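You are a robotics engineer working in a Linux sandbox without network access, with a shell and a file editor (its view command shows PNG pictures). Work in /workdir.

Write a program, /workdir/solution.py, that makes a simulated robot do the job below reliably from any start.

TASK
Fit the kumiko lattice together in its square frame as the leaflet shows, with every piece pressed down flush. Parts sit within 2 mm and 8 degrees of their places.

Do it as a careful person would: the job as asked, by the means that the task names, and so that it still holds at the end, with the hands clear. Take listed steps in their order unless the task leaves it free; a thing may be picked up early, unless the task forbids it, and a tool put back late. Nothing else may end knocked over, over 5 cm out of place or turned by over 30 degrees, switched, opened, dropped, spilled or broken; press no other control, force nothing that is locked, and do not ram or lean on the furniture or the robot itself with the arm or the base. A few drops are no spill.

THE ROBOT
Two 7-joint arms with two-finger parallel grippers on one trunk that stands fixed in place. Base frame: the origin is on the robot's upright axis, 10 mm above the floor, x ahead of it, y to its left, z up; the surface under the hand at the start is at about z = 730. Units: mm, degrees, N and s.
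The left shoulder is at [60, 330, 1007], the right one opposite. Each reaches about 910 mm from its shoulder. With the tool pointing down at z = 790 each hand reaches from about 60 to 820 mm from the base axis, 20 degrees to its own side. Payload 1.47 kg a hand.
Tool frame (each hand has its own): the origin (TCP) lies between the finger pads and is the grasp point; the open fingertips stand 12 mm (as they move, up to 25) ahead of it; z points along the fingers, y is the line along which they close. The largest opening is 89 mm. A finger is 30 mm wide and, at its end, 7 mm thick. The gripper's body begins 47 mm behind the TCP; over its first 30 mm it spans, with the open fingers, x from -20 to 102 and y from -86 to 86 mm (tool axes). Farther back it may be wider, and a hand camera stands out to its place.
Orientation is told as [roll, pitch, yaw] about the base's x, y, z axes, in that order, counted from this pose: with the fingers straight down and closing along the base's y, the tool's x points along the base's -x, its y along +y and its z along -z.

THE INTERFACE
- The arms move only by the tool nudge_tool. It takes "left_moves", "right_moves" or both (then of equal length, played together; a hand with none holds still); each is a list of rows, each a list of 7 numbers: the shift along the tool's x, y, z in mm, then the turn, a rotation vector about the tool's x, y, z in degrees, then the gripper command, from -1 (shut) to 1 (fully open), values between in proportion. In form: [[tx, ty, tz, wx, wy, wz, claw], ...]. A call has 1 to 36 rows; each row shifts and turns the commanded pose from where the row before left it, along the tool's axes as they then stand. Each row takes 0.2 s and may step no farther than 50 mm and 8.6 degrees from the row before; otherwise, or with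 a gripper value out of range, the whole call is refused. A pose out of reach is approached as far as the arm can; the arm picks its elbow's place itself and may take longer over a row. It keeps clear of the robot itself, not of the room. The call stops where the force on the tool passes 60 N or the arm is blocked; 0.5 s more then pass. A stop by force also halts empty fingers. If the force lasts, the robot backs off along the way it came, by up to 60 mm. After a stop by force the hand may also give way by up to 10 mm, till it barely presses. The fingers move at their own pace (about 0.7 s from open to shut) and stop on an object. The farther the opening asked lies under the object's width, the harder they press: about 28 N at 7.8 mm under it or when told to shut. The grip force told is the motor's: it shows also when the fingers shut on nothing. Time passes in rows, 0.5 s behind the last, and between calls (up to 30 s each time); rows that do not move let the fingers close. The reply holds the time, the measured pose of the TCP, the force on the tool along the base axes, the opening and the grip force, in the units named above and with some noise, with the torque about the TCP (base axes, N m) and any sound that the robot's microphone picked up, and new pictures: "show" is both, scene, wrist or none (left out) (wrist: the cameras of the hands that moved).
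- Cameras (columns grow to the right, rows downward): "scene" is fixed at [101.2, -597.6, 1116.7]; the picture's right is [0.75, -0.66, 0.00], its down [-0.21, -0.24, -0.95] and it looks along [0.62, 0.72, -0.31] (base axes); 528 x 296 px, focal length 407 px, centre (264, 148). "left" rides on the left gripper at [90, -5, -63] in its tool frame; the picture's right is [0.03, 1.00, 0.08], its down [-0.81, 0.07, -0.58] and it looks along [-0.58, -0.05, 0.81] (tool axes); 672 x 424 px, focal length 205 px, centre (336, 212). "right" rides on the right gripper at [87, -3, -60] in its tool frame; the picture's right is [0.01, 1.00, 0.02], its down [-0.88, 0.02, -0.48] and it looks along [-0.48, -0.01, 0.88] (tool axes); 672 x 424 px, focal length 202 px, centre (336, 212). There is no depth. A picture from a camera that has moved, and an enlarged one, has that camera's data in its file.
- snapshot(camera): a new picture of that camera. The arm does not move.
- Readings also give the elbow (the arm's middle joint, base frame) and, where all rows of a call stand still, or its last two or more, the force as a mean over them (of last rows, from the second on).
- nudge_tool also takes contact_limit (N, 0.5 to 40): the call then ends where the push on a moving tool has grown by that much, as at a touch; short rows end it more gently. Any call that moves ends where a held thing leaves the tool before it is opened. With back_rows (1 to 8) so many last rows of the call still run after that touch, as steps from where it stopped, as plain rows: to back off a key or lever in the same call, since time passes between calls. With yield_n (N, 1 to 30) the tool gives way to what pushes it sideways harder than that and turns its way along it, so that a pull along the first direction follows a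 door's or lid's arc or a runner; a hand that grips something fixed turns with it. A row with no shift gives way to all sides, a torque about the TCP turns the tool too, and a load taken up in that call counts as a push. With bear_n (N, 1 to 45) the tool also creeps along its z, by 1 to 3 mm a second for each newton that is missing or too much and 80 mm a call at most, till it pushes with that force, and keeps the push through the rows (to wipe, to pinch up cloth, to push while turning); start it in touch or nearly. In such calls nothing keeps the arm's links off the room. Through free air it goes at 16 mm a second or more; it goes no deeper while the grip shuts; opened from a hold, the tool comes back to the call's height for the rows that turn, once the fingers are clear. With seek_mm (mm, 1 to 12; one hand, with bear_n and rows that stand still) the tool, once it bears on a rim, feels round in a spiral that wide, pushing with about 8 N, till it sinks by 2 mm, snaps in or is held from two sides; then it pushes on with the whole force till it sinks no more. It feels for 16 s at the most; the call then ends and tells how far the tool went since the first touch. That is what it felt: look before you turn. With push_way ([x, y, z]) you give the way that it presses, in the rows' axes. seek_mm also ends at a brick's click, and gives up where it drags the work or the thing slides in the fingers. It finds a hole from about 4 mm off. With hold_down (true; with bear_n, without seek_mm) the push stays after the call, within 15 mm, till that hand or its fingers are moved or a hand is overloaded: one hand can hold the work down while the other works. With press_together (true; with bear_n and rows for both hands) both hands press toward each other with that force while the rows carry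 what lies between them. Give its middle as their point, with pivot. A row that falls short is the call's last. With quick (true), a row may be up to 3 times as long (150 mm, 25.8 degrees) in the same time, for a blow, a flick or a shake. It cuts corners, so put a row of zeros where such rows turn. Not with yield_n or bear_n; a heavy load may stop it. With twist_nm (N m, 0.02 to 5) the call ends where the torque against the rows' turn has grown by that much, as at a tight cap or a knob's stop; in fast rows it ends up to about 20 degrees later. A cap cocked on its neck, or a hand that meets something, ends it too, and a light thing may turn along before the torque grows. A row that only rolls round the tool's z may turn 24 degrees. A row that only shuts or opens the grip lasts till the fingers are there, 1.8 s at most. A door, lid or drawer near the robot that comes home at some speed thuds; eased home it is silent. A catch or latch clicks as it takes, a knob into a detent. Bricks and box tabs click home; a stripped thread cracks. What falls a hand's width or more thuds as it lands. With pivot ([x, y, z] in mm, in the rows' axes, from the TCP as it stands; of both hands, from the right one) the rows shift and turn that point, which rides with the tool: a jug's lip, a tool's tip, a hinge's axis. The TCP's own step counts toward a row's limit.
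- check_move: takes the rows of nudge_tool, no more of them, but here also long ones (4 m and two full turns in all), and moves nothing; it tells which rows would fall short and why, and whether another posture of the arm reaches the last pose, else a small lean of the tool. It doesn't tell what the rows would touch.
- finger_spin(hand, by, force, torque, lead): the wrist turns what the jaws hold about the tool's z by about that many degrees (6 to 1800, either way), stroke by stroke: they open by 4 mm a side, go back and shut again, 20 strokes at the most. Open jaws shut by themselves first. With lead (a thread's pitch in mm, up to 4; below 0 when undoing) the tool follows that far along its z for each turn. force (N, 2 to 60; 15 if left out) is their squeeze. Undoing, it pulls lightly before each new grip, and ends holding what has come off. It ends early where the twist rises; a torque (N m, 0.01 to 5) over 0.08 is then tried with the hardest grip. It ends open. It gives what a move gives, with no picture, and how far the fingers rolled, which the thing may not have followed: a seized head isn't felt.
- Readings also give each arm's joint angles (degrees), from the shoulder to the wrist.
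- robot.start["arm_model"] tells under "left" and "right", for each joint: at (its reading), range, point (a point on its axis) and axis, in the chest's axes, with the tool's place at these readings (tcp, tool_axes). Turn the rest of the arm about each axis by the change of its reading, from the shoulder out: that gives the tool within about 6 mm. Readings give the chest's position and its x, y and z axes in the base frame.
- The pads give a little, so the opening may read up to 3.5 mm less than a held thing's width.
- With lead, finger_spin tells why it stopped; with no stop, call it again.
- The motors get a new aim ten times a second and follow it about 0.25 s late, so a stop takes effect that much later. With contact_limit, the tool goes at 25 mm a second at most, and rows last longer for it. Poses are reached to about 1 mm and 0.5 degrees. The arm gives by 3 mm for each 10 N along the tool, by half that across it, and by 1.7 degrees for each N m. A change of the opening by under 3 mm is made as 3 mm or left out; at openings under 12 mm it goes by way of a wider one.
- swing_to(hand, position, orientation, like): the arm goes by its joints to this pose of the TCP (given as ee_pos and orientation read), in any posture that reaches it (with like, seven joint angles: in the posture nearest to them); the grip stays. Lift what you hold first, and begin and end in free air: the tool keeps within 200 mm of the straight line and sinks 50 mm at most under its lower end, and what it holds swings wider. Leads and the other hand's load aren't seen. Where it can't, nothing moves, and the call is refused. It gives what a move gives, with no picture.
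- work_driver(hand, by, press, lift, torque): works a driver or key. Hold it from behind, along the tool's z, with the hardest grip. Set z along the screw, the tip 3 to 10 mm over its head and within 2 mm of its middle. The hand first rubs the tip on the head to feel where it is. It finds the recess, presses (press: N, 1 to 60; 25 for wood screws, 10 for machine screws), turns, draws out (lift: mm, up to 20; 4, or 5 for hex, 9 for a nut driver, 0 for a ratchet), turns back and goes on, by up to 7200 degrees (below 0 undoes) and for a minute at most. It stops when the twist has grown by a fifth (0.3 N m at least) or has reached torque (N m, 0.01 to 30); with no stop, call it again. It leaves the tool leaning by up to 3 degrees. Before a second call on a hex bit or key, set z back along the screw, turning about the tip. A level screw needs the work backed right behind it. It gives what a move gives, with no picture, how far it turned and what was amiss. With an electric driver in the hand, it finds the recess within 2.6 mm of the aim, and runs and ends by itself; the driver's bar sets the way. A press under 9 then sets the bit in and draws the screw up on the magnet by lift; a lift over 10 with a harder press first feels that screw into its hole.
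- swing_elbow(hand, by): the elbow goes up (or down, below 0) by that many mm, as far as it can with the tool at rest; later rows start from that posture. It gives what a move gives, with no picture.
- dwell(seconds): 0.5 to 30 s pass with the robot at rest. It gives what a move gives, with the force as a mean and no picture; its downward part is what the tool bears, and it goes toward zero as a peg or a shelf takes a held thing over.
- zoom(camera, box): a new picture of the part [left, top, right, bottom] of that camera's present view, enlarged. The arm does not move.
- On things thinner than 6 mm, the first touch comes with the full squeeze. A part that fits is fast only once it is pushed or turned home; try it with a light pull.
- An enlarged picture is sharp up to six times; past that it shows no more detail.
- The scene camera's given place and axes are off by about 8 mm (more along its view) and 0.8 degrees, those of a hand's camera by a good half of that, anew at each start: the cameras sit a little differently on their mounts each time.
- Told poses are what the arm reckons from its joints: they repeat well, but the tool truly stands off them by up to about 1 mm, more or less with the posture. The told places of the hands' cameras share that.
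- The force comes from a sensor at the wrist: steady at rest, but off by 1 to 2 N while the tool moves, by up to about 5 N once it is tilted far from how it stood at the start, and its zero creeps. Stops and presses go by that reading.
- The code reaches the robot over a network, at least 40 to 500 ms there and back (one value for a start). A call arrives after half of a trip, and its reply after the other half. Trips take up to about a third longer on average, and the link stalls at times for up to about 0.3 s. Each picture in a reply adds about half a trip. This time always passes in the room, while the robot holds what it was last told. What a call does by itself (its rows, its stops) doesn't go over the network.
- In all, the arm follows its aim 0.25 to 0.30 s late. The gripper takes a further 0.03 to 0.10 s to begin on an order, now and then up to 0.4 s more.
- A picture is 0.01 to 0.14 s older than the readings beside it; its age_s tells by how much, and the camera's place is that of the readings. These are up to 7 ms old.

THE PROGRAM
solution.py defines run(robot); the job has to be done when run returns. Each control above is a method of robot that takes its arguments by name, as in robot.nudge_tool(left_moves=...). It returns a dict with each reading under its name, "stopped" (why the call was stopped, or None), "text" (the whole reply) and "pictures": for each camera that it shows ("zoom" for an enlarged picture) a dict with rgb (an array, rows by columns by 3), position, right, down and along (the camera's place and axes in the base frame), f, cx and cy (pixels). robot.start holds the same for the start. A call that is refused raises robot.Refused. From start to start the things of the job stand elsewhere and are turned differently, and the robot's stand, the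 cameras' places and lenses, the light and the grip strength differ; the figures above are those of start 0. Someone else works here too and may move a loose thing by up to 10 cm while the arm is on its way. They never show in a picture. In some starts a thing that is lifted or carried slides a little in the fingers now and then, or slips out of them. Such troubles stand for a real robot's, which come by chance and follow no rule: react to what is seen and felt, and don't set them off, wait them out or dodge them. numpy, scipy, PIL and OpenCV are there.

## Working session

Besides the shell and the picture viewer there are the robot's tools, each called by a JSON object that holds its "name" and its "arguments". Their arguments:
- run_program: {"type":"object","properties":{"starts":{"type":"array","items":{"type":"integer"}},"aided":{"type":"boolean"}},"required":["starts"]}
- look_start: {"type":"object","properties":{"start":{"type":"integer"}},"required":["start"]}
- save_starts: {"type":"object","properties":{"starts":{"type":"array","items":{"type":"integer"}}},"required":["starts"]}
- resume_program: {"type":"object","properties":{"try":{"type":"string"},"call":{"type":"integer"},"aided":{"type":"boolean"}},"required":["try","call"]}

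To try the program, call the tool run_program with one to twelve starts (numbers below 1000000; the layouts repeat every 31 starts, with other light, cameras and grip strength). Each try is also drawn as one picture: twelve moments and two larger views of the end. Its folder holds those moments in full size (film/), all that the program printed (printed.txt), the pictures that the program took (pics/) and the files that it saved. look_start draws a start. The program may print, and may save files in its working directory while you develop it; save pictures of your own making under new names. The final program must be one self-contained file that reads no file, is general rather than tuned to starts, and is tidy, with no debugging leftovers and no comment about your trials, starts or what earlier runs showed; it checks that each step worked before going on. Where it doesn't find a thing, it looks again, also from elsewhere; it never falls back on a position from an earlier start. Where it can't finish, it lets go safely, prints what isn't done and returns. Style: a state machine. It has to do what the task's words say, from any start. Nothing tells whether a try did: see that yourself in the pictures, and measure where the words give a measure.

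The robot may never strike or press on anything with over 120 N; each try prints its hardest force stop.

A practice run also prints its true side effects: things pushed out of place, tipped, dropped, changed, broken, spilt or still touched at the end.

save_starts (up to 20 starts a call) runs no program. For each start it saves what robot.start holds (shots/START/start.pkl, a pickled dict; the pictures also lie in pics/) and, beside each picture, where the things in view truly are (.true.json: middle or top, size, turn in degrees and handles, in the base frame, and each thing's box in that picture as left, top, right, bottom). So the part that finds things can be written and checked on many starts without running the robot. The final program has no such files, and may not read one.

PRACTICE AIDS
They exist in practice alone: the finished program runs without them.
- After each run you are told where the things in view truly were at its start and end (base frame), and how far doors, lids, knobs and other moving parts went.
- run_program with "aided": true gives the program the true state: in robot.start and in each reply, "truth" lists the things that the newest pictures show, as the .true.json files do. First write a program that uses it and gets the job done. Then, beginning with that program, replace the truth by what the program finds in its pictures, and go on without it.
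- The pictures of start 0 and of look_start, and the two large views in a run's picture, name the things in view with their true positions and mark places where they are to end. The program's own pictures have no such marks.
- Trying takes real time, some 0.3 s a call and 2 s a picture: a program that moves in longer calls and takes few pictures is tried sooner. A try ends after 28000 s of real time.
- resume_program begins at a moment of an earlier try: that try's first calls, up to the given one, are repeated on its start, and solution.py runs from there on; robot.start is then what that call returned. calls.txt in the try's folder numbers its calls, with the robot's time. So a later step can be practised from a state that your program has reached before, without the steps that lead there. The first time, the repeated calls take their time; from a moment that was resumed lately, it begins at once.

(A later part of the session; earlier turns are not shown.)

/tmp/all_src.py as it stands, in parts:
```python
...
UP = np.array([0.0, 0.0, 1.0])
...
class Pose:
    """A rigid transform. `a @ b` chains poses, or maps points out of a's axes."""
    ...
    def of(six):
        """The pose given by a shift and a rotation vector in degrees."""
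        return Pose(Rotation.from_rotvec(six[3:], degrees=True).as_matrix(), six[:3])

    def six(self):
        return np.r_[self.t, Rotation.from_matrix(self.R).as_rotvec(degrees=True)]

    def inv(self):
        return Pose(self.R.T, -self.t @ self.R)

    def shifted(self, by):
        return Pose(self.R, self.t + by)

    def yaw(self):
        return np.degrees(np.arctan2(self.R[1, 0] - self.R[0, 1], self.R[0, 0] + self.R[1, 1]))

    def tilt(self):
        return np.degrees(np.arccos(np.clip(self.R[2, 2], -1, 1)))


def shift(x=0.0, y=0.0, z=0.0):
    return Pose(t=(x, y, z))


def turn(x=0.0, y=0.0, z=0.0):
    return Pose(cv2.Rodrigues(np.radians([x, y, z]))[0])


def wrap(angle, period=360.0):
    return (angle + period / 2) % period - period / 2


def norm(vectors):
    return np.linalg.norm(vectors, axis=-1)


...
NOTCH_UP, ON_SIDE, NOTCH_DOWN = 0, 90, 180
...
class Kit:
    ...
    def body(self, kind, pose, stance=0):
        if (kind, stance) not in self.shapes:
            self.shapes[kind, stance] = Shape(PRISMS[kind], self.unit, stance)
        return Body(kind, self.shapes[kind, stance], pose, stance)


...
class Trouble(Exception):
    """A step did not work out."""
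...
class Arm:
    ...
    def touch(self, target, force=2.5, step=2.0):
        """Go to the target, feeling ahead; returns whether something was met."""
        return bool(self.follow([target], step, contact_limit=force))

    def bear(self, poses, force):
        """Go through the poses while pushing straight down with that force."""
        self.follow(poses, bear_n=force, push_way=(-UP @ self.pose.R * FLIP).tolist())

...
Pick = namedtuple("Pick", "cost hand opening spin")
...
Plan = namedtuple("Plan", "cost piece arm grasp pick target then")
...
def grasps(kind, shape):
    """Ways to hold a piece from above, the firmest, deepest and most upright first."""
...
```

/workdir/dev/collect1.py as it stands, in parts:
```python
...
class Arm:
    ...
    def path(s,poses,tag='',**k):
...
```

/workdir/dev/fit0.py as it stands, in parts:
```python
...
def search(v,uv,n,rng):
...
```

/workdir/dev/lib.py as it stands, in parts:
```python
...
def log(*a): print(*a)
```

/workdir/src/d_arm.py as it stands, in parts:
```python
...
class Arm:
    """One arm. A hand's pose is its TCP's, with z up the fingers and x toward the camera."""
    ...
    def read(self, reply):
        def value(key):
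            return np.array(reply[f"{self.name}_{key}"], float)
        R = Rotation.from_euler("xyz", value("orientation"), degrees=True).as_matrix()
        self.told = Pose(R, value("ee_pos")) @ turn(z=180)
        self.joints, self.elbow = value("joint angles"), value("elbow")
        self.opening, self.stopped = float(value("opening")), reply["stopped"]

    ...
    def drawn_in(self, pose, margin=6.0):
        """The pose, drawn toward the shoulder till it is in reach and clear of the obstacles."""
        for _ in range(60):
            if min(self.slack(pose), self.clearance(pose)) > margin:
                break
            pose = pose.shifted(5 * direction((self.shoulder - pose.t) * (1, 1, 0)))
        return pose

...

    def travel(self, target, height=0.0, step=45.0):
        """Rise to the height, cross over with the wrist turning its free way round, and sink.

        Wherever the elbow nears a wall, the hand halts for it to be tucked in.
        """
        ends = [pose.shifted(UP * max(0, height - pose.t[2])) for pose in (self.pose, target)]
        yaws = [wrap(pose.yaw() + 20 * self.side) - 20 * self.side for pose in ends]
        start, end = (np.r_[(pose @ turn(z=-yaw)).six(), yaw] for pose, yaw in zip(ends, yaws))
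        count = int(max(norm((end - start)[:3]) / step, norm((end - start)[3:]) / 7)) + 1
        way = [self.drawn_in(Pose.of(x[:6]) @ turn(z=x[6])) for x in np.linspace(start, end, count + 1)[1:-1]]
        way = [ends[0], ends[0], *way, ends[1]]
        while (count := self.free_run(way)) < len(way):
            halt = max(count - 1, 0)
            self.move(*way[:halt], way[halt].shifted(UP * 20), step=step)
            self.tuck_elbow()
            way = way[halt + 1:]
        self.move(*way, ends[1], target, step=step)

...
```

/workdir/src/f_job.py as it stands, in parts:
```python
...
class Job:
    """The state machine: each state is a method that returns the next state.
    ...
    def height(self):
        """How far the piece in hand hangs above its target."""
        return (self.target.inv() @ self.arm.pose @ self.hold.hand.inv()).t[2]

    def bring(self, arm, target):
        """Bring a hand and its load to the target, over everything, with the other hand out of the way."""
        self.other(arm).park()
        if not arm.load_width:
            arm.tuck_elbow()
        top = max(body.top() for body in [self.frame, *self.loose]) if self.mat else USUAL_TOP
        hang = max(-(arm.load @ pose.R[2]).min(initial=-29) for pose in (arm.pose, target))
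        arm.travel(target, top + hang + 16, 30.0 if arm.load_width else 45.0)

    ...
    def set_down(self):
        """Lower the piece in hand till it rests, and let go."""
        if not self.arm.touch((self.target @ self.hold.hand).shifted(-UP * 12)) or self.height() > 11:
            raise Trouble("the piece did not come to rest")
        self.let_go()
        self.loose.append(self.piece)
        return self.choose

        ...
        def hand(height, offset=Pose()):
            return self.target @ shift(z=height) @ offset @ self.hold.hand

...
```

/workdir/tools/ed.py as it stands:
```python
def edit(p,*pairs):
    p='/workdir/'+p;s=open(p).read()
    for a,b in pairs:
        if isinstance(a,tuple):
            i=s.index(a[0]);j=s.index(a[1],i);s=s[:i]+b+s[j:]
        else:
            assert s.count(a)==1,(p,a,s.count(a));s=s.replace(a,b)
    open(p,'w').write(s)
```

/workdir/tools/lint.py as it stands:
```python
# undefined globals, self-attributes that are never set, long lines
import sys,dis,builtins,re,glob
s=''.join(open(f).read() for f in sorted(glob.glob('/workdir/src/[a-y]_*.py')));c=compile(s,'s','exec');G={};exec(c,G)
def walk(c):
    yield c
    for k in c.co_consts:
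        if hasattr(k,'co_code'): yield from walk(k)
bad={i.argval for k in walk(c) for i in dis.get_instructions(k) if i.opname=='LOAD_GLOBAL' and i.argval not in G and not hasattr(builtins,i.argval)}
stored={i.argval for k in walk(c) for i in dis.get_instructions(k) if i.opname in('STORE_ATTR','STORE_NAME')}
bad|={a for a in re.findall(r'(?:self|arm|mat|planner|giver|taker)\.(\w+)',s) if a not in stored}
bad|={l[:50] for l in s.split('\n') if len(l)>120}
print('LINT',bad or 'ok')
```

View /workdir/view/a.png

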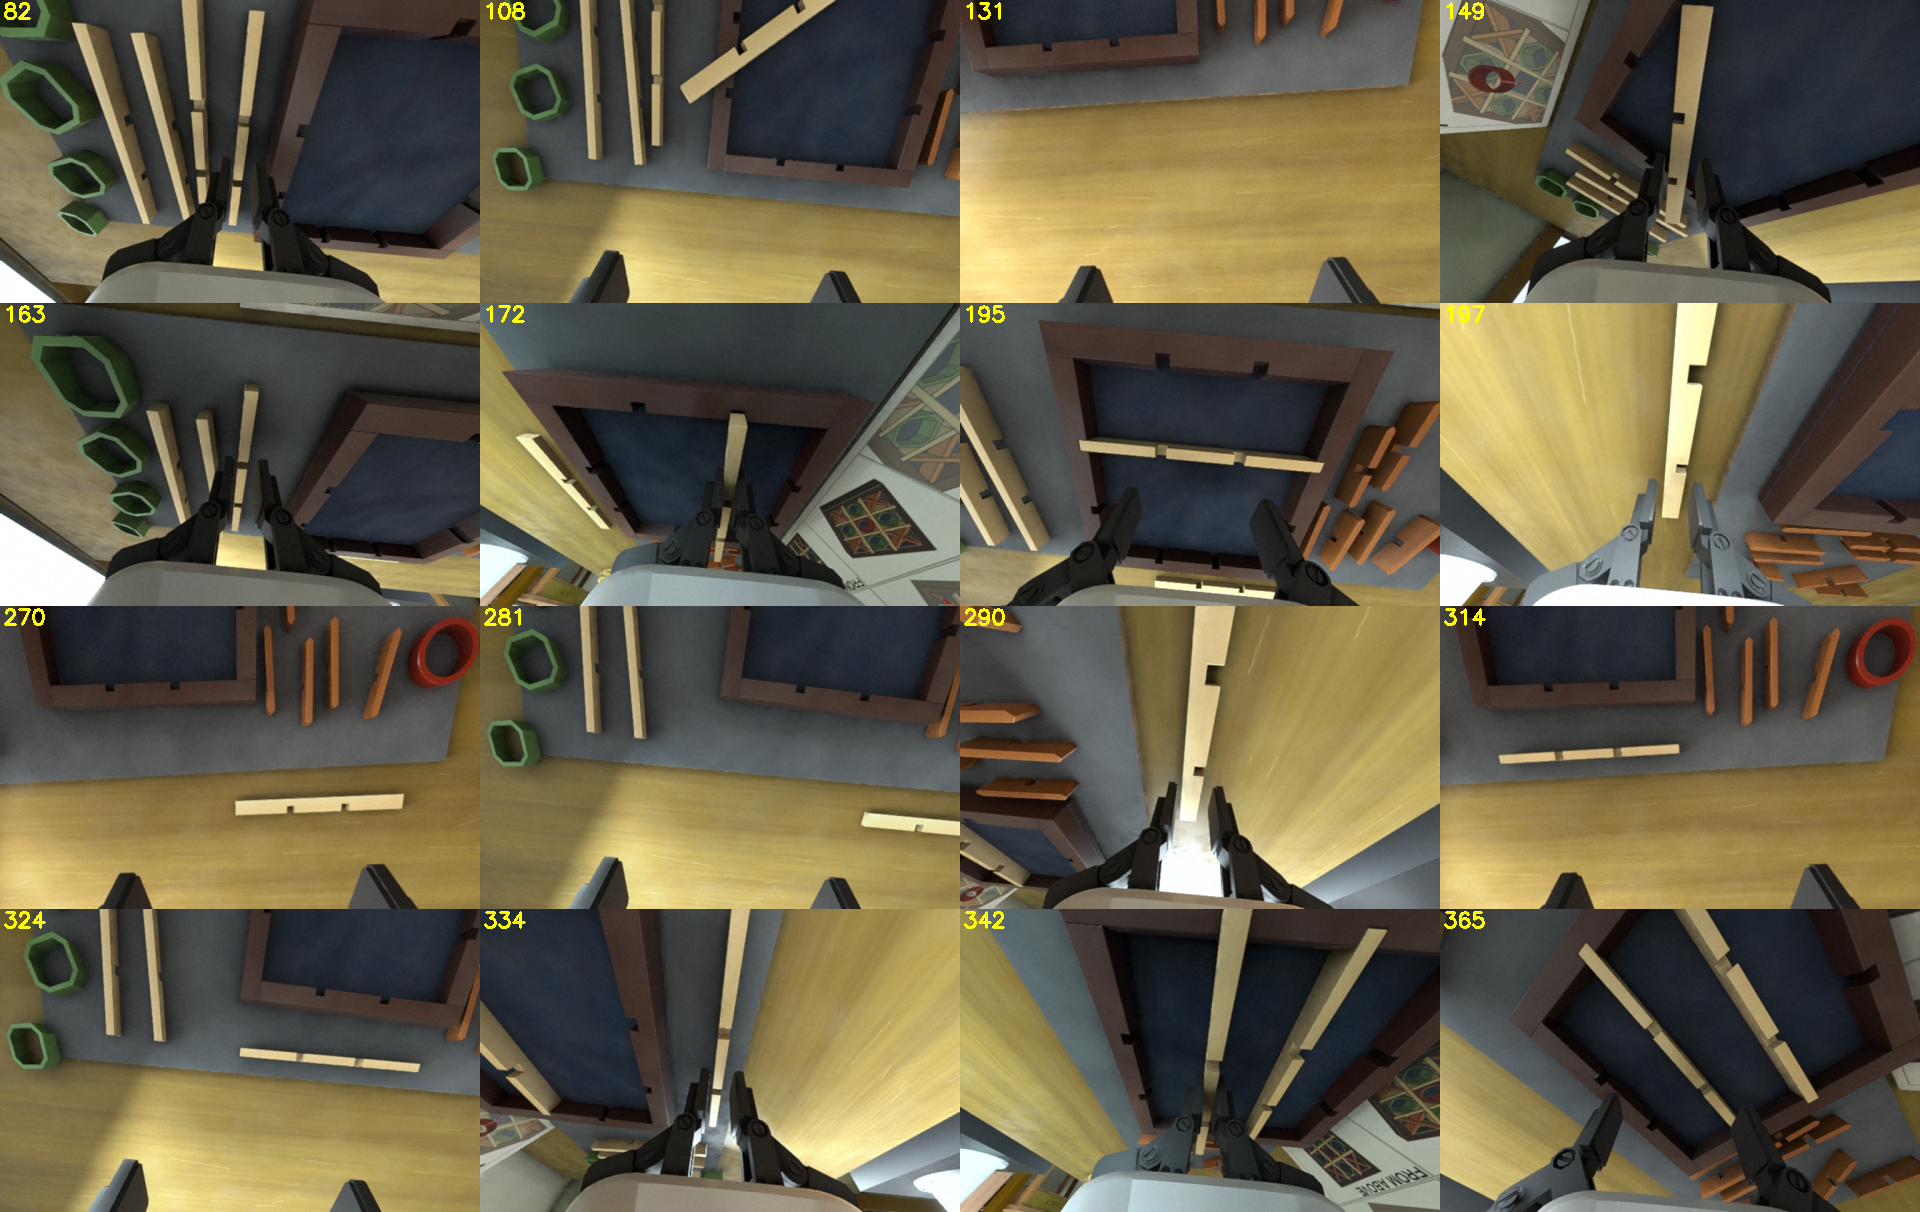

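```bash
cd /workdir; cat > dev/peek.py <<'EOF'
def run(robot):
    s = robot.start
    for h in ('left', 'right'): print(h, s[h+'_ee_pos'], s[h+'_orientation'], s[h+'_force'], s[h+'_moment'], s[h+'_opening'])
    print(s['stopped'])
    robot.zoom(camera='scene', box=[130, 80, 430, 250]); robot.snapshot(camera='left'); robot.snapshot(camera='right')
EOF
cp dev/peek.py solution.py; sed -n 163,190p runs/043_start372/calls.txt | tr '\n' ';'
```

```text
163 397.9 s zoom;164 402.4 s nudge_tool;165 402.5 s zoom;166 403.6 s nudge_tool;167 404.9 s nudge_tool;168 406.8 s nudge_tool;169 408.0 s nudge_tool;170 409.5 s nudge_tool;171 414.3 s nudge_tool;172 418.2 s nudge_tool;173 419.5 s nudge_tool;174 421.8 s nudge_tool;175 423.2 s nudge_tool;176 426.1 s nudge_tool;177 429.3 s nudge_tool;178 431.5 s swing_to;179 433.1 s swing_to;180 436.0 s nudge_tool;181 439.0 s nudge_tool;182 440.5 s swing_to;183 441.4 s swing_to;184 445.9 s nudge_tool;185 447.6 s nudge_tool;186 448.7 s nudge_tool;187 451.4 s nudge_tool;188 455.9 s nudge_tool;189 458.1 s swing_to;190 459.7 s swing_to;
```

{"name": "resume_program", "arguments": {"try": "043_start372", "call": 174}}

```text
start 372: the program ran to its end; ended at 422 s after 3 calls; force stops 0; side effects: km bar is still touched; picture: runs/045_start372/film.png
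truly, at the start (base frame, mm): lattice frame middle [692.0, 75.0, 755.0], turned -90.0 degrees; long bar middle [692.0, 228.0, 749.0], turned 0.0 degrees; long bar middle [702.0, 269.0, 749.0], turned 1.0 degrees; long bar middle [676.0, 298.0, 749.0], turned 6.0 degrees; long bar middle [678.0, 347.0, 749.0], turned 1.0 degrees; cross piece middle [724.0, -92.0, 749.0], turned 3.0 degrees; cross piece middle [747.0, -116.0, 749.0], turned 0.0 degrees; cross piece middle [794.0, -248.0, 749.0], turned -179.0 degrees; cross piece middle [741.0, -202.0, 749.0], turned 40.0 degrees; cross piece middle [640.0, -71.0, 749.0], turned 3.0 degrees; cross piece middle [626.0, -115.0, 749.0], turned 1.0 degrees; cross piece middle [642.0, -142.0, 749.0], turned 4.0 degrees; cross piece middle [629.0, -196.0, 749.0], turned 169.0 degrees; green diamond middle [546.0, 455.0, 745.0], turned 50.0 degrees; green diamond middle [641.0, 412.0, 749.0], turned -115.0 degrees; green diamond middle [730.0, 405.0, 749.0], turned -17.0 degrees
truly, at the end (base frame, mm): lattice frame middle [737.0, 64.0, 755.0], turned -92.0 degrees; long bar middle [588.0, 8.0, 829.0], turned -171.0 degrees; long bar middle [773.0, 63.0, 760.0], turned 88.0 degrees; long bar middle [676.0, 298.0, 749.0], turned 6.0 degrees; long bar middle [678.0, 347.0, 749.0], turned 1.0 degrees; cross piece middle [724.0, -92.0, 749.0], turned 3.0 degrees; cross piece middle [747.0, -116.0, 749.0], turned 0.0 degrees; cross piece middle [794.0, -248.0, 749.0], turned -179.0 degrees; cross piece middle [741.0, -202.0, 749.0], turned 40.0 degrees; cross piece middle [640.0, -71.0, 749.0], turned 3.0 degrees; cross piece middle [626.0, -115.0, 749.0], turned 1.0 degrees; cross piece middle [642.0, -142.0, 749.0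], turned 4.0 degrees; cross piece middle [629.0, -196.0, 749.0], turned 169.0 degrees; green diamond middle [546.0, 455.0, 745.0], turned 50.0 degrees; green diamond middle [641.0, 412.0, 749.0], turned -115.0 degrees; green diamond middle [730.0, 405.0, 749.0], turned -17.0 degrees
left [540.1, 17.0, 838.5] [44.9, -0.6, -179.1] [0.0, -0.8, -0.6] [0.16, 0.06, 0.04] 19.6
right [588.3, -21.5, 847.5] [-45.0, -0.4, -179.3] [-0.6, -2.4, 1.3] [0.17, -0.07, -0.08] 25.6
stopped in row 8 (right hand): the force on the tool changed by as much as was asked; the commanded pose now lies on the row's line, as far along as the tool got
```

{"name": "resume_program", "arguments": {"try": "043_start372", "call": 186}}

```text
start 372: the program ran to its end; ended at 449 s after 3 calls; force stops 0; side effects: km bar is still touched; picture: runs/046_start372/film.png
truly, at the start (base frame, mm): lattice frame middle [692.0, 75.0, 755.0], turned -90.0 degrees; long bar middle [692.0, 228.0, 749.0], turned 0.0 degrees; long bar middle [702.0, 269.0, 749.0], turned 1.0 degrees; long bar middle [676.0, 298.0, 749.0], turned 6.0 degrees; long bar middle [678.0, 347.0, 749.0], turned 1.0 degrees; cross piece middle [724.0, -92.0, 749.0], turned 3.0 degrees; cross piece middle [747.0, -116.0, 749.0], turned 0.0 degrees; cross piece middle [794.0, -248.0, 749.0], turned -179.0 degrees; cross piece middle [741.0, -202.0, 749.0], turned 40.0 degrees; cross piece middle [640.0, -71.0, 749.0], turned 3.0 degrees; cross piece middle [626.0, -115.0, 749.0], turned 1.0 degrees; cross piece middle [642.0, -142.0, 749.0], turned 4.0 degrees; cross piece middle [629.0, -196.0, 749.0], turned 169.0 degrees; green diamond middle [546.0, 455.0, 745.0], turned 50.0 degrees; green diamond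 middle [641.0, 412.0, 749.0], turned -115.0 degrees; green diamond middle [730.0, 405.0, 749.0], turned -17.0 degrees
truly, at the end (base frame, mm): lattice frame middle [737.0, 64.0, 755.0], turned -92.0 degrees; long bar middle [486.0, -15.0, 756.0], turned 90.0 degrees; long bar middle [773.0, 63.0, 760.0], turned 88.0 degrees; long bar middle [676.0, 298.0, 749.0], turned 6.0 degrees; long bar middle [678.0, 347.0, 749.0], turned 1.0 degrees; cross piece middle [724.0, -92.0, 749.0], turned 3.0 degrees; cross piece middle [747.0, -116.0, 749.0], turned 0.0 degrees; cross piece middle [794.0, -248.0, 749.0], turned -179.0 degrees; cross piece middle [741.0, -202.0, 749.0], turned 40.0 degrees; cross piece middle [640.0, -71.0, 749.0], turned 3.0 degrees; cross piece middle [626.0, -115.0, 749.0], turned 1.0 degrees; cross piece middle [642.0, -142.0, 749.0], turned 4.0 degrees; cross piece middle [629.0, -196.0, 749.0], turned 169.0 degrees; green diamond middle [641.0, 412.0, 749.0], turned -115.0 degrees; green diamond middle [730.0, 405.0, 749.0], turned -17.0 degrees; green diamond middle [805.0, 395.0, 749.0], turned -42.0 degrees
left [486.1, 34.1, 769.7] [0.1, 0.1, 89.8] [-0.3, -1.1, 0.7] [0.17, -0.04, 0.01] 19.2
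right [410.0, -350.1, 1000.0] [0.0, 0.0, 180.0] [-0.7, -0.5, 0.1] [0.07, -0.11, -0.02] 25.6
stopped in row 3 (left hand): the force on the tool changed by as much as was asked; the commanded pose now lies on the row's line, as far along as the tool got
```

{"name": "resume_program", "arguments": {"try": "043_start372", "call": 170}}

```text
start 372: the program ran to its end; ended at 410 s after 3 calls; force stops 0; side effects: km bar is still touched; picture: runs/047_start372/film.png
truly, at the start (base frame, mm): lattice frame middle [692.0, 75.0, 755.0], turned -90.0 degrees; long bar middle [692.0, 228.0, 749.0], turned 0.0 degrees; long bar middle [702.0, 269.0, 749.0], turned 1.0 degrees; long bar middle [676.0, 298.0, 749.0], turned 6.0 degrees; long bar middle [678.0, 347.0, 749.0], turned 1.0 degrees; cross piece middle [724.0, -92.0, 749.0], turned 3.0 degrees; cross piece middle [747.0, -116.0, 749.0], turned 0.0 degrees; cross piece middle [794.0, -248.0, 749.0], turned -179.0 degrees; cross piece middle [741.0, -202.0, 749.0], turned 40.0 degrees; cross piece middle [640.0, -71.0, 749.0], turned 3.0 degrees; cross piece middle [626.0, -115.0, 749.0], turned 1.0 degrees; cross piece middle [642.0, -142.0, 749.0], turned 4.0 degrees; cross piece middle [629.0, -196.0, 749.0], turned 169.0 degrees; green diamond middle [546.0, 455.0, 745.0], turned 50.0 degrees; green diamond middle [641.0, 412.0, 749.0], turned -115.0 degrees; green diamond middle [730.0, 405.0, 749.0], turned -17.0 degrees
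truly, at the end (base frame, mm): lattice frame middle [692.0, 75.0, 755.0], turned -90.0 degrees; long bar middle [487.0, 14.0, 743.0], turned -90.0 degrees; long bar middle [727.0, 75.0, 760.0], turned 90.0 degrees; long bar middle [676.0, 298.0, 749.0], turned 6.0 degrees; long bar middle [678.0, 347.0, 749.0], turned 1.0 degrees; cross piece middle [724.0, -92.0, 749.0], turned 3.0 degrees; cross piece middle [747.0, -116.0, 749.0], turned 0.0 degrees; cross piece middle [794.0, -248.0, 749.0], turned -179.0 degrees; cross piece middle [741.0, -202.0, 749.0], turned 40.0 degrees; cross piece middle [640.0, -71.0, 749.0], turned 3.0 degrees; cross piece middle [626.0, -115.0, 749.0], turned 1.0 degrees; cross piece middle [642.0, -142.0, 749.0], turned 4.0 degrees; cross piece middle [629.0, -196.0, 749.0], turned 169.0 degrees; green diamond middle [641.0, 412.0, 749.0], turned -115.0 degrees; green diamond middle [730.0, 405.0, 749.0], turned -17.0 degrees; green diamond middle [805.0, 395.0, 749.0], turned -42.0 degrees
left [486.5, -35.3, 764.7] [0.5, 0.2, -89.9] [-0.2, -0.7, 0.5] [0.09, -0.02, 0.01] 19.2
right [410.1, -350.0, 999.9] [-0.1, -0.2, -179.9] [-0.3, -0.3, 0.6] [0.04, -0.05, -0.02] 88.8
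None
```

{"name": "resume_program", "arguments": {"try": "043_start372", "call": 556}}

```text
start 372: the program ran to its end; ended at 1397 s after 3 calls; force stops 0; side effects: km cross is still touched; picture: runs/048_start372/film.png
truly, at the start (base frame, mm): lattice frame middle [692.0, 75.0, 755.0], turned -90.0 degrees; long bar middle [692.0, 228.0, 749.0], turned 0.0 degrees; long bar middle [702.0, 269.0, 749.0], turned 1.0 degrees; long bar middle [676.0, 298.0, 749.0], turned 6.0 degrees; long bar middle [678.0, 347.0, 749.0], turned 1.0 degrees; cross piece middle [724.0, -92.0, 749.0], turned 3.0 degrees; cross piece middle [747.0, -116.0, 749.0], turned 0.0 degrees; cross piece middle [794.0, -248.0, 749.0], turned -179.0 degrees; cross piece middle [741.0, -202.0, 749.0], turned 40.0 degrees; cross piece middle [640.0, -71.0, 749.0], turned 3.0 degrees; cross piece middle [626.0, -115.0, 749.0], turned 1.0 degrees; cross piece middle [642.0, -142.0, 749.0], turned 4.0 degrees; cross piece middle [629.0, -196.0, 749.0], turned 169.0 degrees; green diamond middle [546.0, 455.0, 745.0], turned 50.0 degrees; green diamond middle [641.0, 412.0, 749.0], turned -115.0 degrees; green diamond middle [730.0, 405.0, 749.0], turned -17.0 degrees
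truly, at the end (base frame, mm): lattice frame middle [738.0, 65.0, 755.0], turned -92.0 degrees; long bar middle [528.0, 350.0, 743.0], turned 157.0 degrees; long bar middle [774.0, 64.0, 760.0], turned 88.0 degrees; long bar middle [740.0, 101.0, 760.0], turned -2.0 degrees; long bar middle [679.0, 364.0, 744.0], turned -2.0 degrees; cross piece middle [725.0, -92.0, 749.0], turned 3.0 degrees; cross piece middle [748.0, -116.0, 749.0], turned 0.0 degrees; cross piece middle [795.0, -248.0, 749.0], turned -179.0 degrees; cross piece middle [561.0, 18.0, 758.0], turned 90.0 degrees; cross piece middle [640.0, -71.0, 749.0], turned 3.0 degrees; cross piece middle [627.0, -115.0, 749.0], turned 1.0 degrees; cross piece middle [643.0, -141.0, 749.0], turned 4.0 degrees; cross piece middle [629.0, -196.0, 749.0], turned 169.0 degrees; green diamond middle [546.0, 455.0, 745.0], turned 51.0 degrees; green diamond middle [731.0, 406.0, 749.0], turned -17.0 degrees; green diamond middle [806.0, 396.0, 749.0], turned -42.0 degrees
left [561.2, 29.5, 782.0] [-0.3, 35.9, 90.0] [0.5, -1.1, 0.3] [0.15, 0.09, -0.05] 7.6
right [410.2, -349.9, 1000.3] [0.0, 0.0, -179.8] [-0.1, 0.4, 0.8] [-0.03, 0.0, -0.02] 88.8
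stopped in row 3 (left hand): the force on the tool changed by as much as was asked; the commanded pose now lies on the row's line, as far along as the tool got
```

```bash
cd /workdir; python3 - <<'EOF'
import glob,cv2,numpy as np,json
def sheet(fs,out,cols=3):
    ims=[]
    for f in fs:
        im=cv2.resize(cv2.imread(f),(600,378),interpolation=cv2.INTER_AREA)
        cv2.putText(im,f.split('/')[-1],(3,18),0,.7,(0,255,255),2);ims.append(im)
    while len(ims)%cols: ims.append(ims[0]*0)
    cv2.imwrite(out,np.vstack([np.hstack(ims[i:i+cols]) for i in range(0,len(ims),cols)]))
fs=[glob.glob(f'runs/043_start372/pics/{n:03d}_*.png')[0] for n in (442,451,459,465,584,598)]
sheet(fs,'view/a.png')
for f in fs:
    j=json.load(open(f[:-3]+'json'));print(f[-12:],{k:np.round(v,2).tolist() for k,v in j.items() if k in('position','along')})
EOF
```

```text
442_zoom.png {'position': [562.5, -5.0, 911.9], 'along': [0.01, -0.13, -0.99]}
451_zoom.png {'position': [823.0, 147.1, 914.1], 'along': [0.08, 0.09, -0.99]}
459_zoom.png {'position': [824.8, 149.0, 910.1], 'along': [0.09, 0.09, -0.99]}
465_zoom.png {'position': [824.6, 148.9, 910.7], 'along': [0.1, 0.11, -0.99]}
584_zoom.png {'position': [828.4, 151.7, 910.9], 'along': [-0.01, 0.02, -1.0]}
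598_zoom.png {'position': [829.0, 151.5, 907.3], 'along': [-0.01, 0.01, -1.0]}
```

View /workdir/view/a.png

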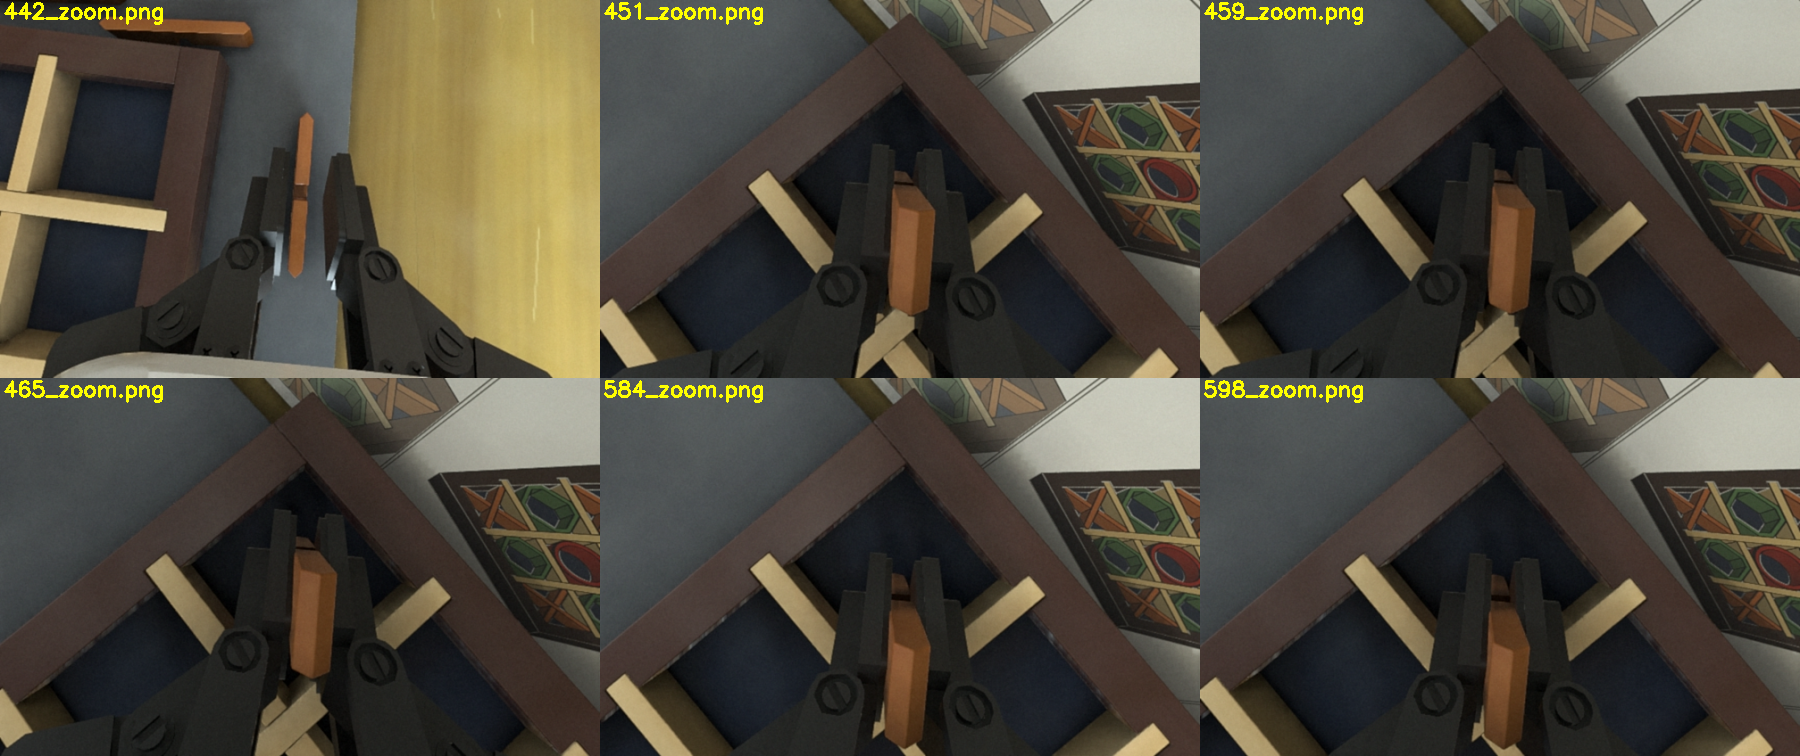

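```bash
cd /workdir; python3 - <<'EOF'
import sys; sys.path.insert(0,'tools')
from ed import edit
edit('src/d_arm.py',
('''    def travel(self, target, height=0.0, step=45.0):
        """Rise to the height, cross over with the wrist turning its free way round, and sink.

        Wherever the elbow nears a wall, the hand halts for it to be tucked in.
        """
        ends = [pose.shifted(UP * max(0, height - pose.t[2])) for pose in (self.pose, target)]
        yaws = [wrap(pose.yaw() + 20 * self.side) - 20 * self.side for pose in ends]
        start, end = (np.r_[(pose @ turn(z=-yaw)).six(), yaw] for pose, yaw in zip(ends, yaws))
        count = int(max(norm((end - start)[:3]) / step, norm((end - start)[3:]) / 7)) + 1
        way = [self.drawn_in(Pose.of(x[:6]) @ turn(z=x[6])) for x in np.linspace(start, end, count + 1)[1:-1]]
        way = [ends[0], ends[0], *way, ends[1]]
''','''    def crossing(self, ends, step=45.0):
        """Poses from one end to the other, with the wrist turning its free way round. A load may tip on the way."""
        yaws = [wrap(pose.yaw() + 20 * self.side) - 20 * self.side for pose in ends]
        start, end = (np.r_[(pose @ turn(z=-yaw)).six(), yaw] for pose, yaw in zip(ends, yaws))
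        count = int(max(norm((end - start)[:3]) / step, norm((end - start)[3:]) / 7)) + 1
        return [Pose.of(x[:6]) @ turn(z=x[6]) for x in np.linspace(start, end, count + 1)]

    def travel(self, target, height=0.0, step=45.0):
        """Rise to the height, cross over and sink. Where the elbow nears a wall, halt for it to be tucked in."""
        ends = [pose.shifted(UP * max(0, height - pose.t[2])) for pose in (self.pose, target)]
        way = [ends[0], ends[0], *map(self.drawn_in, self.crossing(ends, step)[1:-1]), ends[1]]
'''))
edit('src/f_job.py',('for pose in (arm.pose, target))','for pose in arm.crossing([arm.pose, target]))'))
EOF
./build.sh
cat > dev/dip.py <<'EOF'
from lib import *
import re,glob
class A: pass
g=lambda s:[float(x) for x in re.findall(r'-?\d+\.?\d*',s)]
def pose(l):
    m=re.search(r' t [\d.]+ \[(.*?)\] \[(.*?)\]',l);return Pose(Rotation.from_euler('xyz',g(m.group(2)),degrees=True).as_matrix(),g(m.group(1)))@turn(z=180)
N=0
for d in sorted(sum((glob.glob(f'/workdir/runs/{b}*') for b in sys.argv[1:]),[])):
    L=open(d+'/log.txt').read().split('\n');last=None
    for i,l in enumerate(L):
        if '] plan ' in l and 'SHOVE' not in l: lean,dep,m=g(l)[1:4]
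        if 'RES seen' in l: kind=L[i-1].split()[3]
        if ' nudge ' in l and ' t ' in l: last=l
        if 'STATE carry' in l or 'STATE relay' in l or 'STATE hand_over' in l:
            h=last.split()[2];j=next(k for k in range(i+1,len(L)) if 'STATE' in L[k])
            mv=[x for x in L[i:j] if f'. {h} nudge' in x and 'contact' not in x]
            if not mv: continue
            a=A();a.side=1 if h=='l' else -1;p0,p1=pose(last),pose(mv[0])
            ln={'bar':103,'cross':40}.get(kind,26);le=np.degrees(np.arcsin(p0.R[2,0]))
            load=(turn(y=-le)@shift(z=24)).inv()@np.array([(s*ln-m,y,-2.5-15*abs(np.sin(np.radians(le)))) for s in(-1,1) for y in (-4,4)])
            H=[-(load@p.R[2]).min(initial=-29) for p in Arm.crossing(a,[p0,p1])];dip=max(H)-max(H[0],H[-1]);N+=1
            ev=' '.join(x[:70] for x in L[i:j+8] if 'TROUBLE' in x or 'held vs' in x)
            if dip>9 or 'slipped' in ev: print(d[-12:],l.split()[0],l.split()[2],kind,'lean %.0f dyaw %.0f dip %.0f'%(le,wrap(p1.yaw()-p0.yaw()),dip),ev)
print(N)
EOF
cd dev; python3 dip.py 037 040 041 042
```

```text
1942 solution.py
LINT ok
037_start310 [152] carry bar lean -0 dyaw 0 dip 0 [153] TROUBLE the piece slipped out of the fingers
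037_start316 [440] carry diamond lean 11 dyaw 1 dip 0 [441] TROUBLE the piece slipped out of the fingers
037_start316 [521] carry ring lean -3 dyaw 19 dip 0 [522] TROUBLE the piece slipped out of the fingers
040_start322 [60] carry bar lean 29 dyaw 78 dip 12 [64] held vs plan [ 0.75 -0.31  0.19  0.07  0.05  0.13] off [ 1.28  0.
040_start322 [265] relay cross lean 43 dyaw 87 dip 2 [266] TROUBLE the piece slipped out of the fingers
040_start323 [92] carry bar lean 0 dyaw -84 dip 0 [96] held vs plan [-0.51  0.26 -2.32 -0.03 -0.06 -0.13] off [-1.01  0. [97] TROUBLE the piece slipped out of the fingers
040_start323 [390] carry cross lean -10 dyaw -172 dip 11 [394] held vs plan [ 0.07 -0.42 -0.1  -0.01  0.37 -0.02] off [-0.87  1
040_start323 [415] carry diamond lean 36 dyaw 114 dip 9 [419] held vs plan [ 0.78  0.45 -0.16 -0.07 -0.37 -0.07] off [ 1.56  1
040_start324 [94] carry bar lean 22 dyaw -82 dip 10 [98] held vs plan [ 0.11 -0.35 -0.58  0.   -0.06 -0.09] off [ 1.17 -0.
040_start324 [382] carry cross lean -10 dyaw -44 dip 0 [383] TROUBLE the piece slipped out of the fingers
040_start324 [439] carry diamond lean 43 dyaw 103 dip 11 [443] held vs plan [ 0.28 -0.18 -1.45 -0.08 -0.15 -0.13] off [-0.04  1
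040_start329 [58] carry bar lean 0 dyaw -53 dip 0 [59] TROUBLE the piece slipped out of the fingers
040_start330 [59] carry bar lean 22 dyaw 86 dip 11 [63] held vs plan [1.18 0.13 1.1  0.17 0.32 0.04] off [ 0.46 -0.07 23.
040_start330 [497] carry diamond lean 43 dyaw -94 dip 9 [501] held vs plan [-0.36 -0.25 -1.24 -0.06 -0.09 -0.19] off [ 0.58 -0
040_start332 [60] carry bar lean 22 dyaw -98 dip 14 [64] held vs plan [-0.32 -0.03  0.24  0.1   0.08  0.18] off [-1.51 -1.
041_start335 [119] carry bar lean 0 dyaw 0 dip 0 [120] TROUBLE the piece slipped out of the fingers
041_start335 [217] hand_over bar lean 0 dyaw 87 dip 11 
041_start336 [364] carry cross lean 22 dyaw 2 dip 0 [365] TROUBLE the piece slipped out of the fingers
041_start336 [397] carry cross lean 22 dyaw 3 dip 0 [398] TROUBLE the piece slipped out of the fingers
041_start350 [499] carry ring lean 50 dyaw -104 dip 13 [503] held vs plan [-0.01  0.12 -0.21  0.17  0.23  0.04] off [ 0.26  0
042_start341 [98] carry bar lean 0 dyaw -20 dip 0 [99] TROUBLE the piece slipped out of the fingers
042_start341 [307] carry cross lean 0 dyaw 6 dip 0 [308] TROUBLE the piece slipped out of the fingers
651
```

```bash
cd /workdir; python3 - <<'EOF'
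import sys; sys.path.insert(0,'tools')
from ed import edit
edit('src/f_job.py',('''        """Lower the piece in hand till it rests, and let go."""
        if not self.arm.touch((self.target @ self.hold.hand).shifted(-UP * 12)) or self.height() > 11:
            raise Trouble("the piece did not come to rest")
''','''        """Lower the piece in hand till it rests, and let go. One that has tipped in the fingers is pressed level."""
        if not self.arm.touch((self.target @ self.hold.hand).shifted(-UP * 12)):
            raise Trouble("the piece did not come to rest")
        if self.height() > 8:
            self.arm.bear([self.arm.pose] * 16, 10.0)
            self.surveyed = False
'''))
import glob,re,numpy as np
S=[]
for d in sorted(sum((glob.glob(f'/workdir/runs/{b}*') for b in ('022','026','035','036','037','040','041','042')),[])):
    L=open(d+'/log.txt').read().split('\n')
    for i,l in enumerate(L):
        if 'held vs plan' in l: S.append((max(float(L[i-2].split()[-1]),float(L[i-1].split()[-1])),L[i-1].split()[3],d[-3:]))
print(sorted(S)[:14])
EOF
grep "\] cal" runs/044_start372/log.txt; cd dev; python3 mkresume.py 044_start372 95; cat > held.py <<'EOF'

_unfold1 = Job.unfold
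def unfold(self):
    _unfold1(self)
    for a, z in zip(self.arms, DATUMS): a.datum = shift(z=z); a.asked_opening = a.opening
    arm = self.arms[0]; arm.asked_opening = 0.0
    piece = self.kit.body('bar', shift(487, 14, 735.5) @ turn(z=-90), ON_SIDE)
    g = min((g for g in grasps('bar', piece.shape) if -60 < g.middle[0] < -20 and g.hand.tilt() < 1 and g.depth < 9), key=lambda g: g.cost + abs(g.middle[0] + 49))
    arm.load, arm.load_width = g.hand.inv() @ piece.shape.vertices, g.width
    self.arm, self.piece, self.hold = arm, piece, g
    self.plan = Plan(0, piece, arm, g, Pick(0, arm.pose, 30, 0), None, 'hand_over')
    return self.hand_over if arm.pose.tilt() < 5 else self.recover
Job.unfold = unfold
EOF
```

```text
[(0.14, 'cross', '327'), (0.19, 'cross', 't59'), (0.2, 'cross', 't59'), (0.21, 'cross', 't59'), (0.39, 'cross', '330'), (0.46, 'ring', '324'), (0.46, 'ring', '335'), (0.46, 'ring', 't47'), (0.46, 'ring', 't59'), (0.47, 'cross', '319'), (0.47, 'cross', '335'), (0.47, 'ring', '326'), (0.47, 'ring', '329'), (0.47, 'ring', '338')]
[25] cal 246.65748344964933 [691.24  75.38 759.48   0.     0.    -0.13] [0.29 0.14 0.61 0.31 0.33 0.47 0.38 0.52 0.28] datums [0.28, -0.28]
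[39] cal 246.08051181309546 [691.02  75.37 760.44   0.     0.    -0.13] [0.4  0.15 0.54 0.5  0.51 0.38 0.3  0.65 0.37] datums [0.12, -0.12]
['far long bar']
```

```bash
cd /workdir; for d in runs/040_start327 runs/042_start327 runs/036_start59; do grep -E -B1 -A1 "fit line_up cross.*sup 0\.(1|2[01])" $d/log.txt | cut -c1-140 | head -12; echo; done; echo "DATUMS=(0.12,-0.12)" > /tmp/h.py; cat dev/resume.py /tmp/h.py dev/held.py > /tmp/hook.py; cat build.sh; ./build.sh /tmp/hook.py
```

```text
[381]     fit fit_lattice frame 11 moved [ 2.47 -0.24  0.76 -0.07 -0.2  -0.11] sup 0.63
[381]     fit line_up cross 1 moved [-0.54 -0.33 -0.25 -0.08 -0.19 -0.09] sup 0.13
[381]     fit line_up cross 1 moved [0.76 0.26 0.9  0.03 0.1  0.01] sup 0.14
[381] held vs plan [ 0.03 -0.33  0.08 -0.08 -0.19 -0.09] off [-2.    2.26 21.36 -0.37  0.2   0.02]

[227]     fit fit_lattice frame 6 moved [ 0.48 -0.5   0.28  0.11 -0.15  0.16] sup 0.65
[227]     fit line_up cross 1 moved [ 0.1   1.79 -0.22 -0.06  0.07  0.03] sup 0.19
[227]     fit line_up cross 1 moved [ 0.22  1.36  1.01 -0.66  0.17  0.14] sup 0.21
[227] held vs plan [ 0.1   1.91  0.4  -0.06  0.07  0.03] off [-0.78  2.19 22.35 -0.04 -0.2   0.31]
--
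[234]     fit fit_lattice frame 6 moved [ 0.14  0.22  0.04  0.22 -0.06 -0.12] sup 0.65
[234]     fit line_up cross 1 moved [-0.35  0.44 -0.35 -0.09  0.03 -0.02] sup 0.19
[234]     fit line_up cross 1 moved [-0.28 -0.07  2.13 -1.08  0.07  0.07] sup 0.19
[234] held vs plan [-0.25  2.35  0.05 -0.15  0.1   0.01] off [-1.8  -0.03 20.42 -0.35 -0.01  0.25]
--
[240]     fit fit_lattice frame 6 moved [ 0.07 -0.23  0.07  0.21 -0.09  0.02] sup 0.64
[240]     fit line_up cross 1 moved [ 0.12 -0.23  0.1  -0.08  0.18  0.13] sup 0.18

#!/bin/sh
cd /workdir; cat src/[a-y]_*.py dev/tail.py "$@" > solution.py; python -m py_compile solution.py && wc -l solution.py
python tools/lint.py
1975 solution.py
LINT ok
```

{"name": "resume_program", "arguments": {"try": "043_start372", "call": 175}}

```text
start 372: the program ran to its end; ended at 1671 s after 598 calls; force stops 0; side effects: none; picture: runs/049_start372/film.png
truly, at the start (base frame, mm): lattice frame middle [692.0, 75.0, 755.0], turned -90.0 degrees; long bar middle [692.0, 228.0, 749.0], turned 0.0 degrees; long bar middle [702.0, 269.0, 749.0], turned 1.0 degrees; long bar middle [676.0, 298.0, 749.0], turned 6.0 degrees; long bar middle [678.0, 347.0, 749.0], turned 1.0 degrees; cross piece middle [724.0, -92.0, 749.0], turned 3.0 degrees; cross piece middle [747.0, -116.0, 749.0], turned 0.0 degrees; cross piece middle [794.0, -248.0, 749.0], turned -179.0 degrees; cross piece middle [741.0, -202.0, 749.0], turned 40.0 degrees; cross piece middle [640.0, -71.0, 749.0], turned 3.0 degrees; cross piece middle [626.0, -115.0, 749.0], turned 1.0 degrees; cross piece middle [642.0, -142.0, 749.0], turned 4.0 degrees; cross piece middle [629.0, -196.0, 749.0], turned 169.0 degrees; green diamond middle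 [546.0, 455.0, 745.0], turned 50.0 degrees; green diamond middle [641.0, 412.0, 749.0], turned -115.0 degrees; green diamond middle [730.0, 405.0, 749.0], turned -17.0 degrees
truly, at the end (base frame, mm): lattice frame middle [737.0, 64.0, 755.0], turned -92.0 degrees; long bar middle [701.0, 65.0, 760.0], turned 88.0 degrees; long bar middle [773.0, 62.0, 760.0], turned 88.0 degrees; long bar middle [738.0, 100.0, 760.0], turned -2.0 degrees; long bar middle [736.0, 28.0, 760.0], turned -2.0 degrees; cross piece middle [663.0, -5.0, 760.0], turned 43.0 degrees; cross piece middle [667.0, 138.0, 760.0], turned 133.0 degrees; cross piece middle [806.0, -10.0, 760.0], turned -47.0 degrees; cross piece middle [811.0, 133.0, 760.0], turned -137.0 degrees; cross piece middle [662.0, -5.0, 760.0], turned 133.0 degrees; cross piece middle [805.0, -10.0, 760.0], turned 44.0 degrees; cross piece middle [667.0, 138.0, 760.0], turned 43.0 degrees; cross piece middle [811.0, 133.0, 760.0], turned 132.0 degrees; green diamond middle [809.0, 61.0, 760.0], turned -92.0 degrees; green diamond middle [665.0, 67.0, 760.0], turned -92.0 degrees; green diamond middle [735.0, -7.0, 760.0], turned -92.0 degrees
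Setback in approach: the piece is not where it was
The lattice is complete.
```

{"name": "resume_program", "arguments": {"try": "043_start372", "call": 170}}

```text
start 372: the program ran to its end; ended at 1351 s after 496 calls; force stops 0; side effects: none; picture: runs/050_start372/film.png
truly, at the start (base frame, mm): lattice frame middle [692.0, 75.0, 755.0], turned -90.0 degrees; long bar middle [692.0, 228.0, 749.0], turned 0.0 degrees; long bar middle [702.0, 269.0, 749.0], turned 1.0 degrees; long bar middle [676.0, 298.0, 749.0], turned 6.0 degrees; long bar middle [678.0, 347.0, 749.0], turned 1.0 degrees; cross piece middle [724.0, -92.0, 749.0], turned 3.0 degrees; cross piece middle [747.0, -116.0, 749.0], turned 0.0 degrees; cross piece middle [794.0, -248.0, 749.0], turned -179.0 degrees; cross piece middle [741.0, -202.0, 749.0], turned 40.0 degrees; cross piece middle [640.0, -71.0, 749.0], turned 3.0 degrees; cross piece middle [626.0, -115.0, 749.0], turned 1.0 degrees; cross piece middle [642.0, -142.0, 749.0], turned 4.0 degrees; cross piece middle [629.0, -196.0, 749.0], turned 169.0 degrees; green diamond middle [546.0, 455.0, 745.0], turned 50.0 degrees; green diamond middle [641.0, 412.0, 749.0], turned -115.0 degrees; green diamond middle [730.0, 405.0, 749.0], turned -17.0 degrees
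truly, at the end (base frame, mm): lattice frame middle [692.0, 75.0, 755.0], turned -90.0 degrees; long bar middle [656.0, 75.0, 760.0], turned -90.0 degrees; long bar middle [728.0, 75.0, 760.0], turned 90.0 degrees; long bar middle [692.0, 111.0, 760.0], turned 0.0 degrees; long bar middle [691.0, 39.0, 760.0], turned 0.0 degrees; cross piece middle [620.0, 4.0, 760.0], turned 45.0 degrees; cross piece middle [620.0, 147.0, 760.0], turned 135.0 degrees; cross piece middle [763.0, 3.0, 760.0], turned -45.0 degrees; cross piece middle [764.0, 147.0, 760.0], turned 45.0 degrees; cross piece middle [620.0, 4.0, 760.0], turned -45.0 degrees; cross piece middle [763.0, 3.0, 760.0], turned 46.0 degrees; cross piece middle [620.0, 146.0, 760.0], turned 44.0 degrees; cross piece middle [764.0, 147.0, 760.0], turned 135.0 degrees; green diamond middle [764.0, 75.0, 760.0], turned -90.0 degrees; green diamond middle [620.0, 75.0, 760.0], turned -90.0 degrees; green diamond middle [692.0, 3.0, 760.0], turned -90.0 degrees
The lattice is complete.
```

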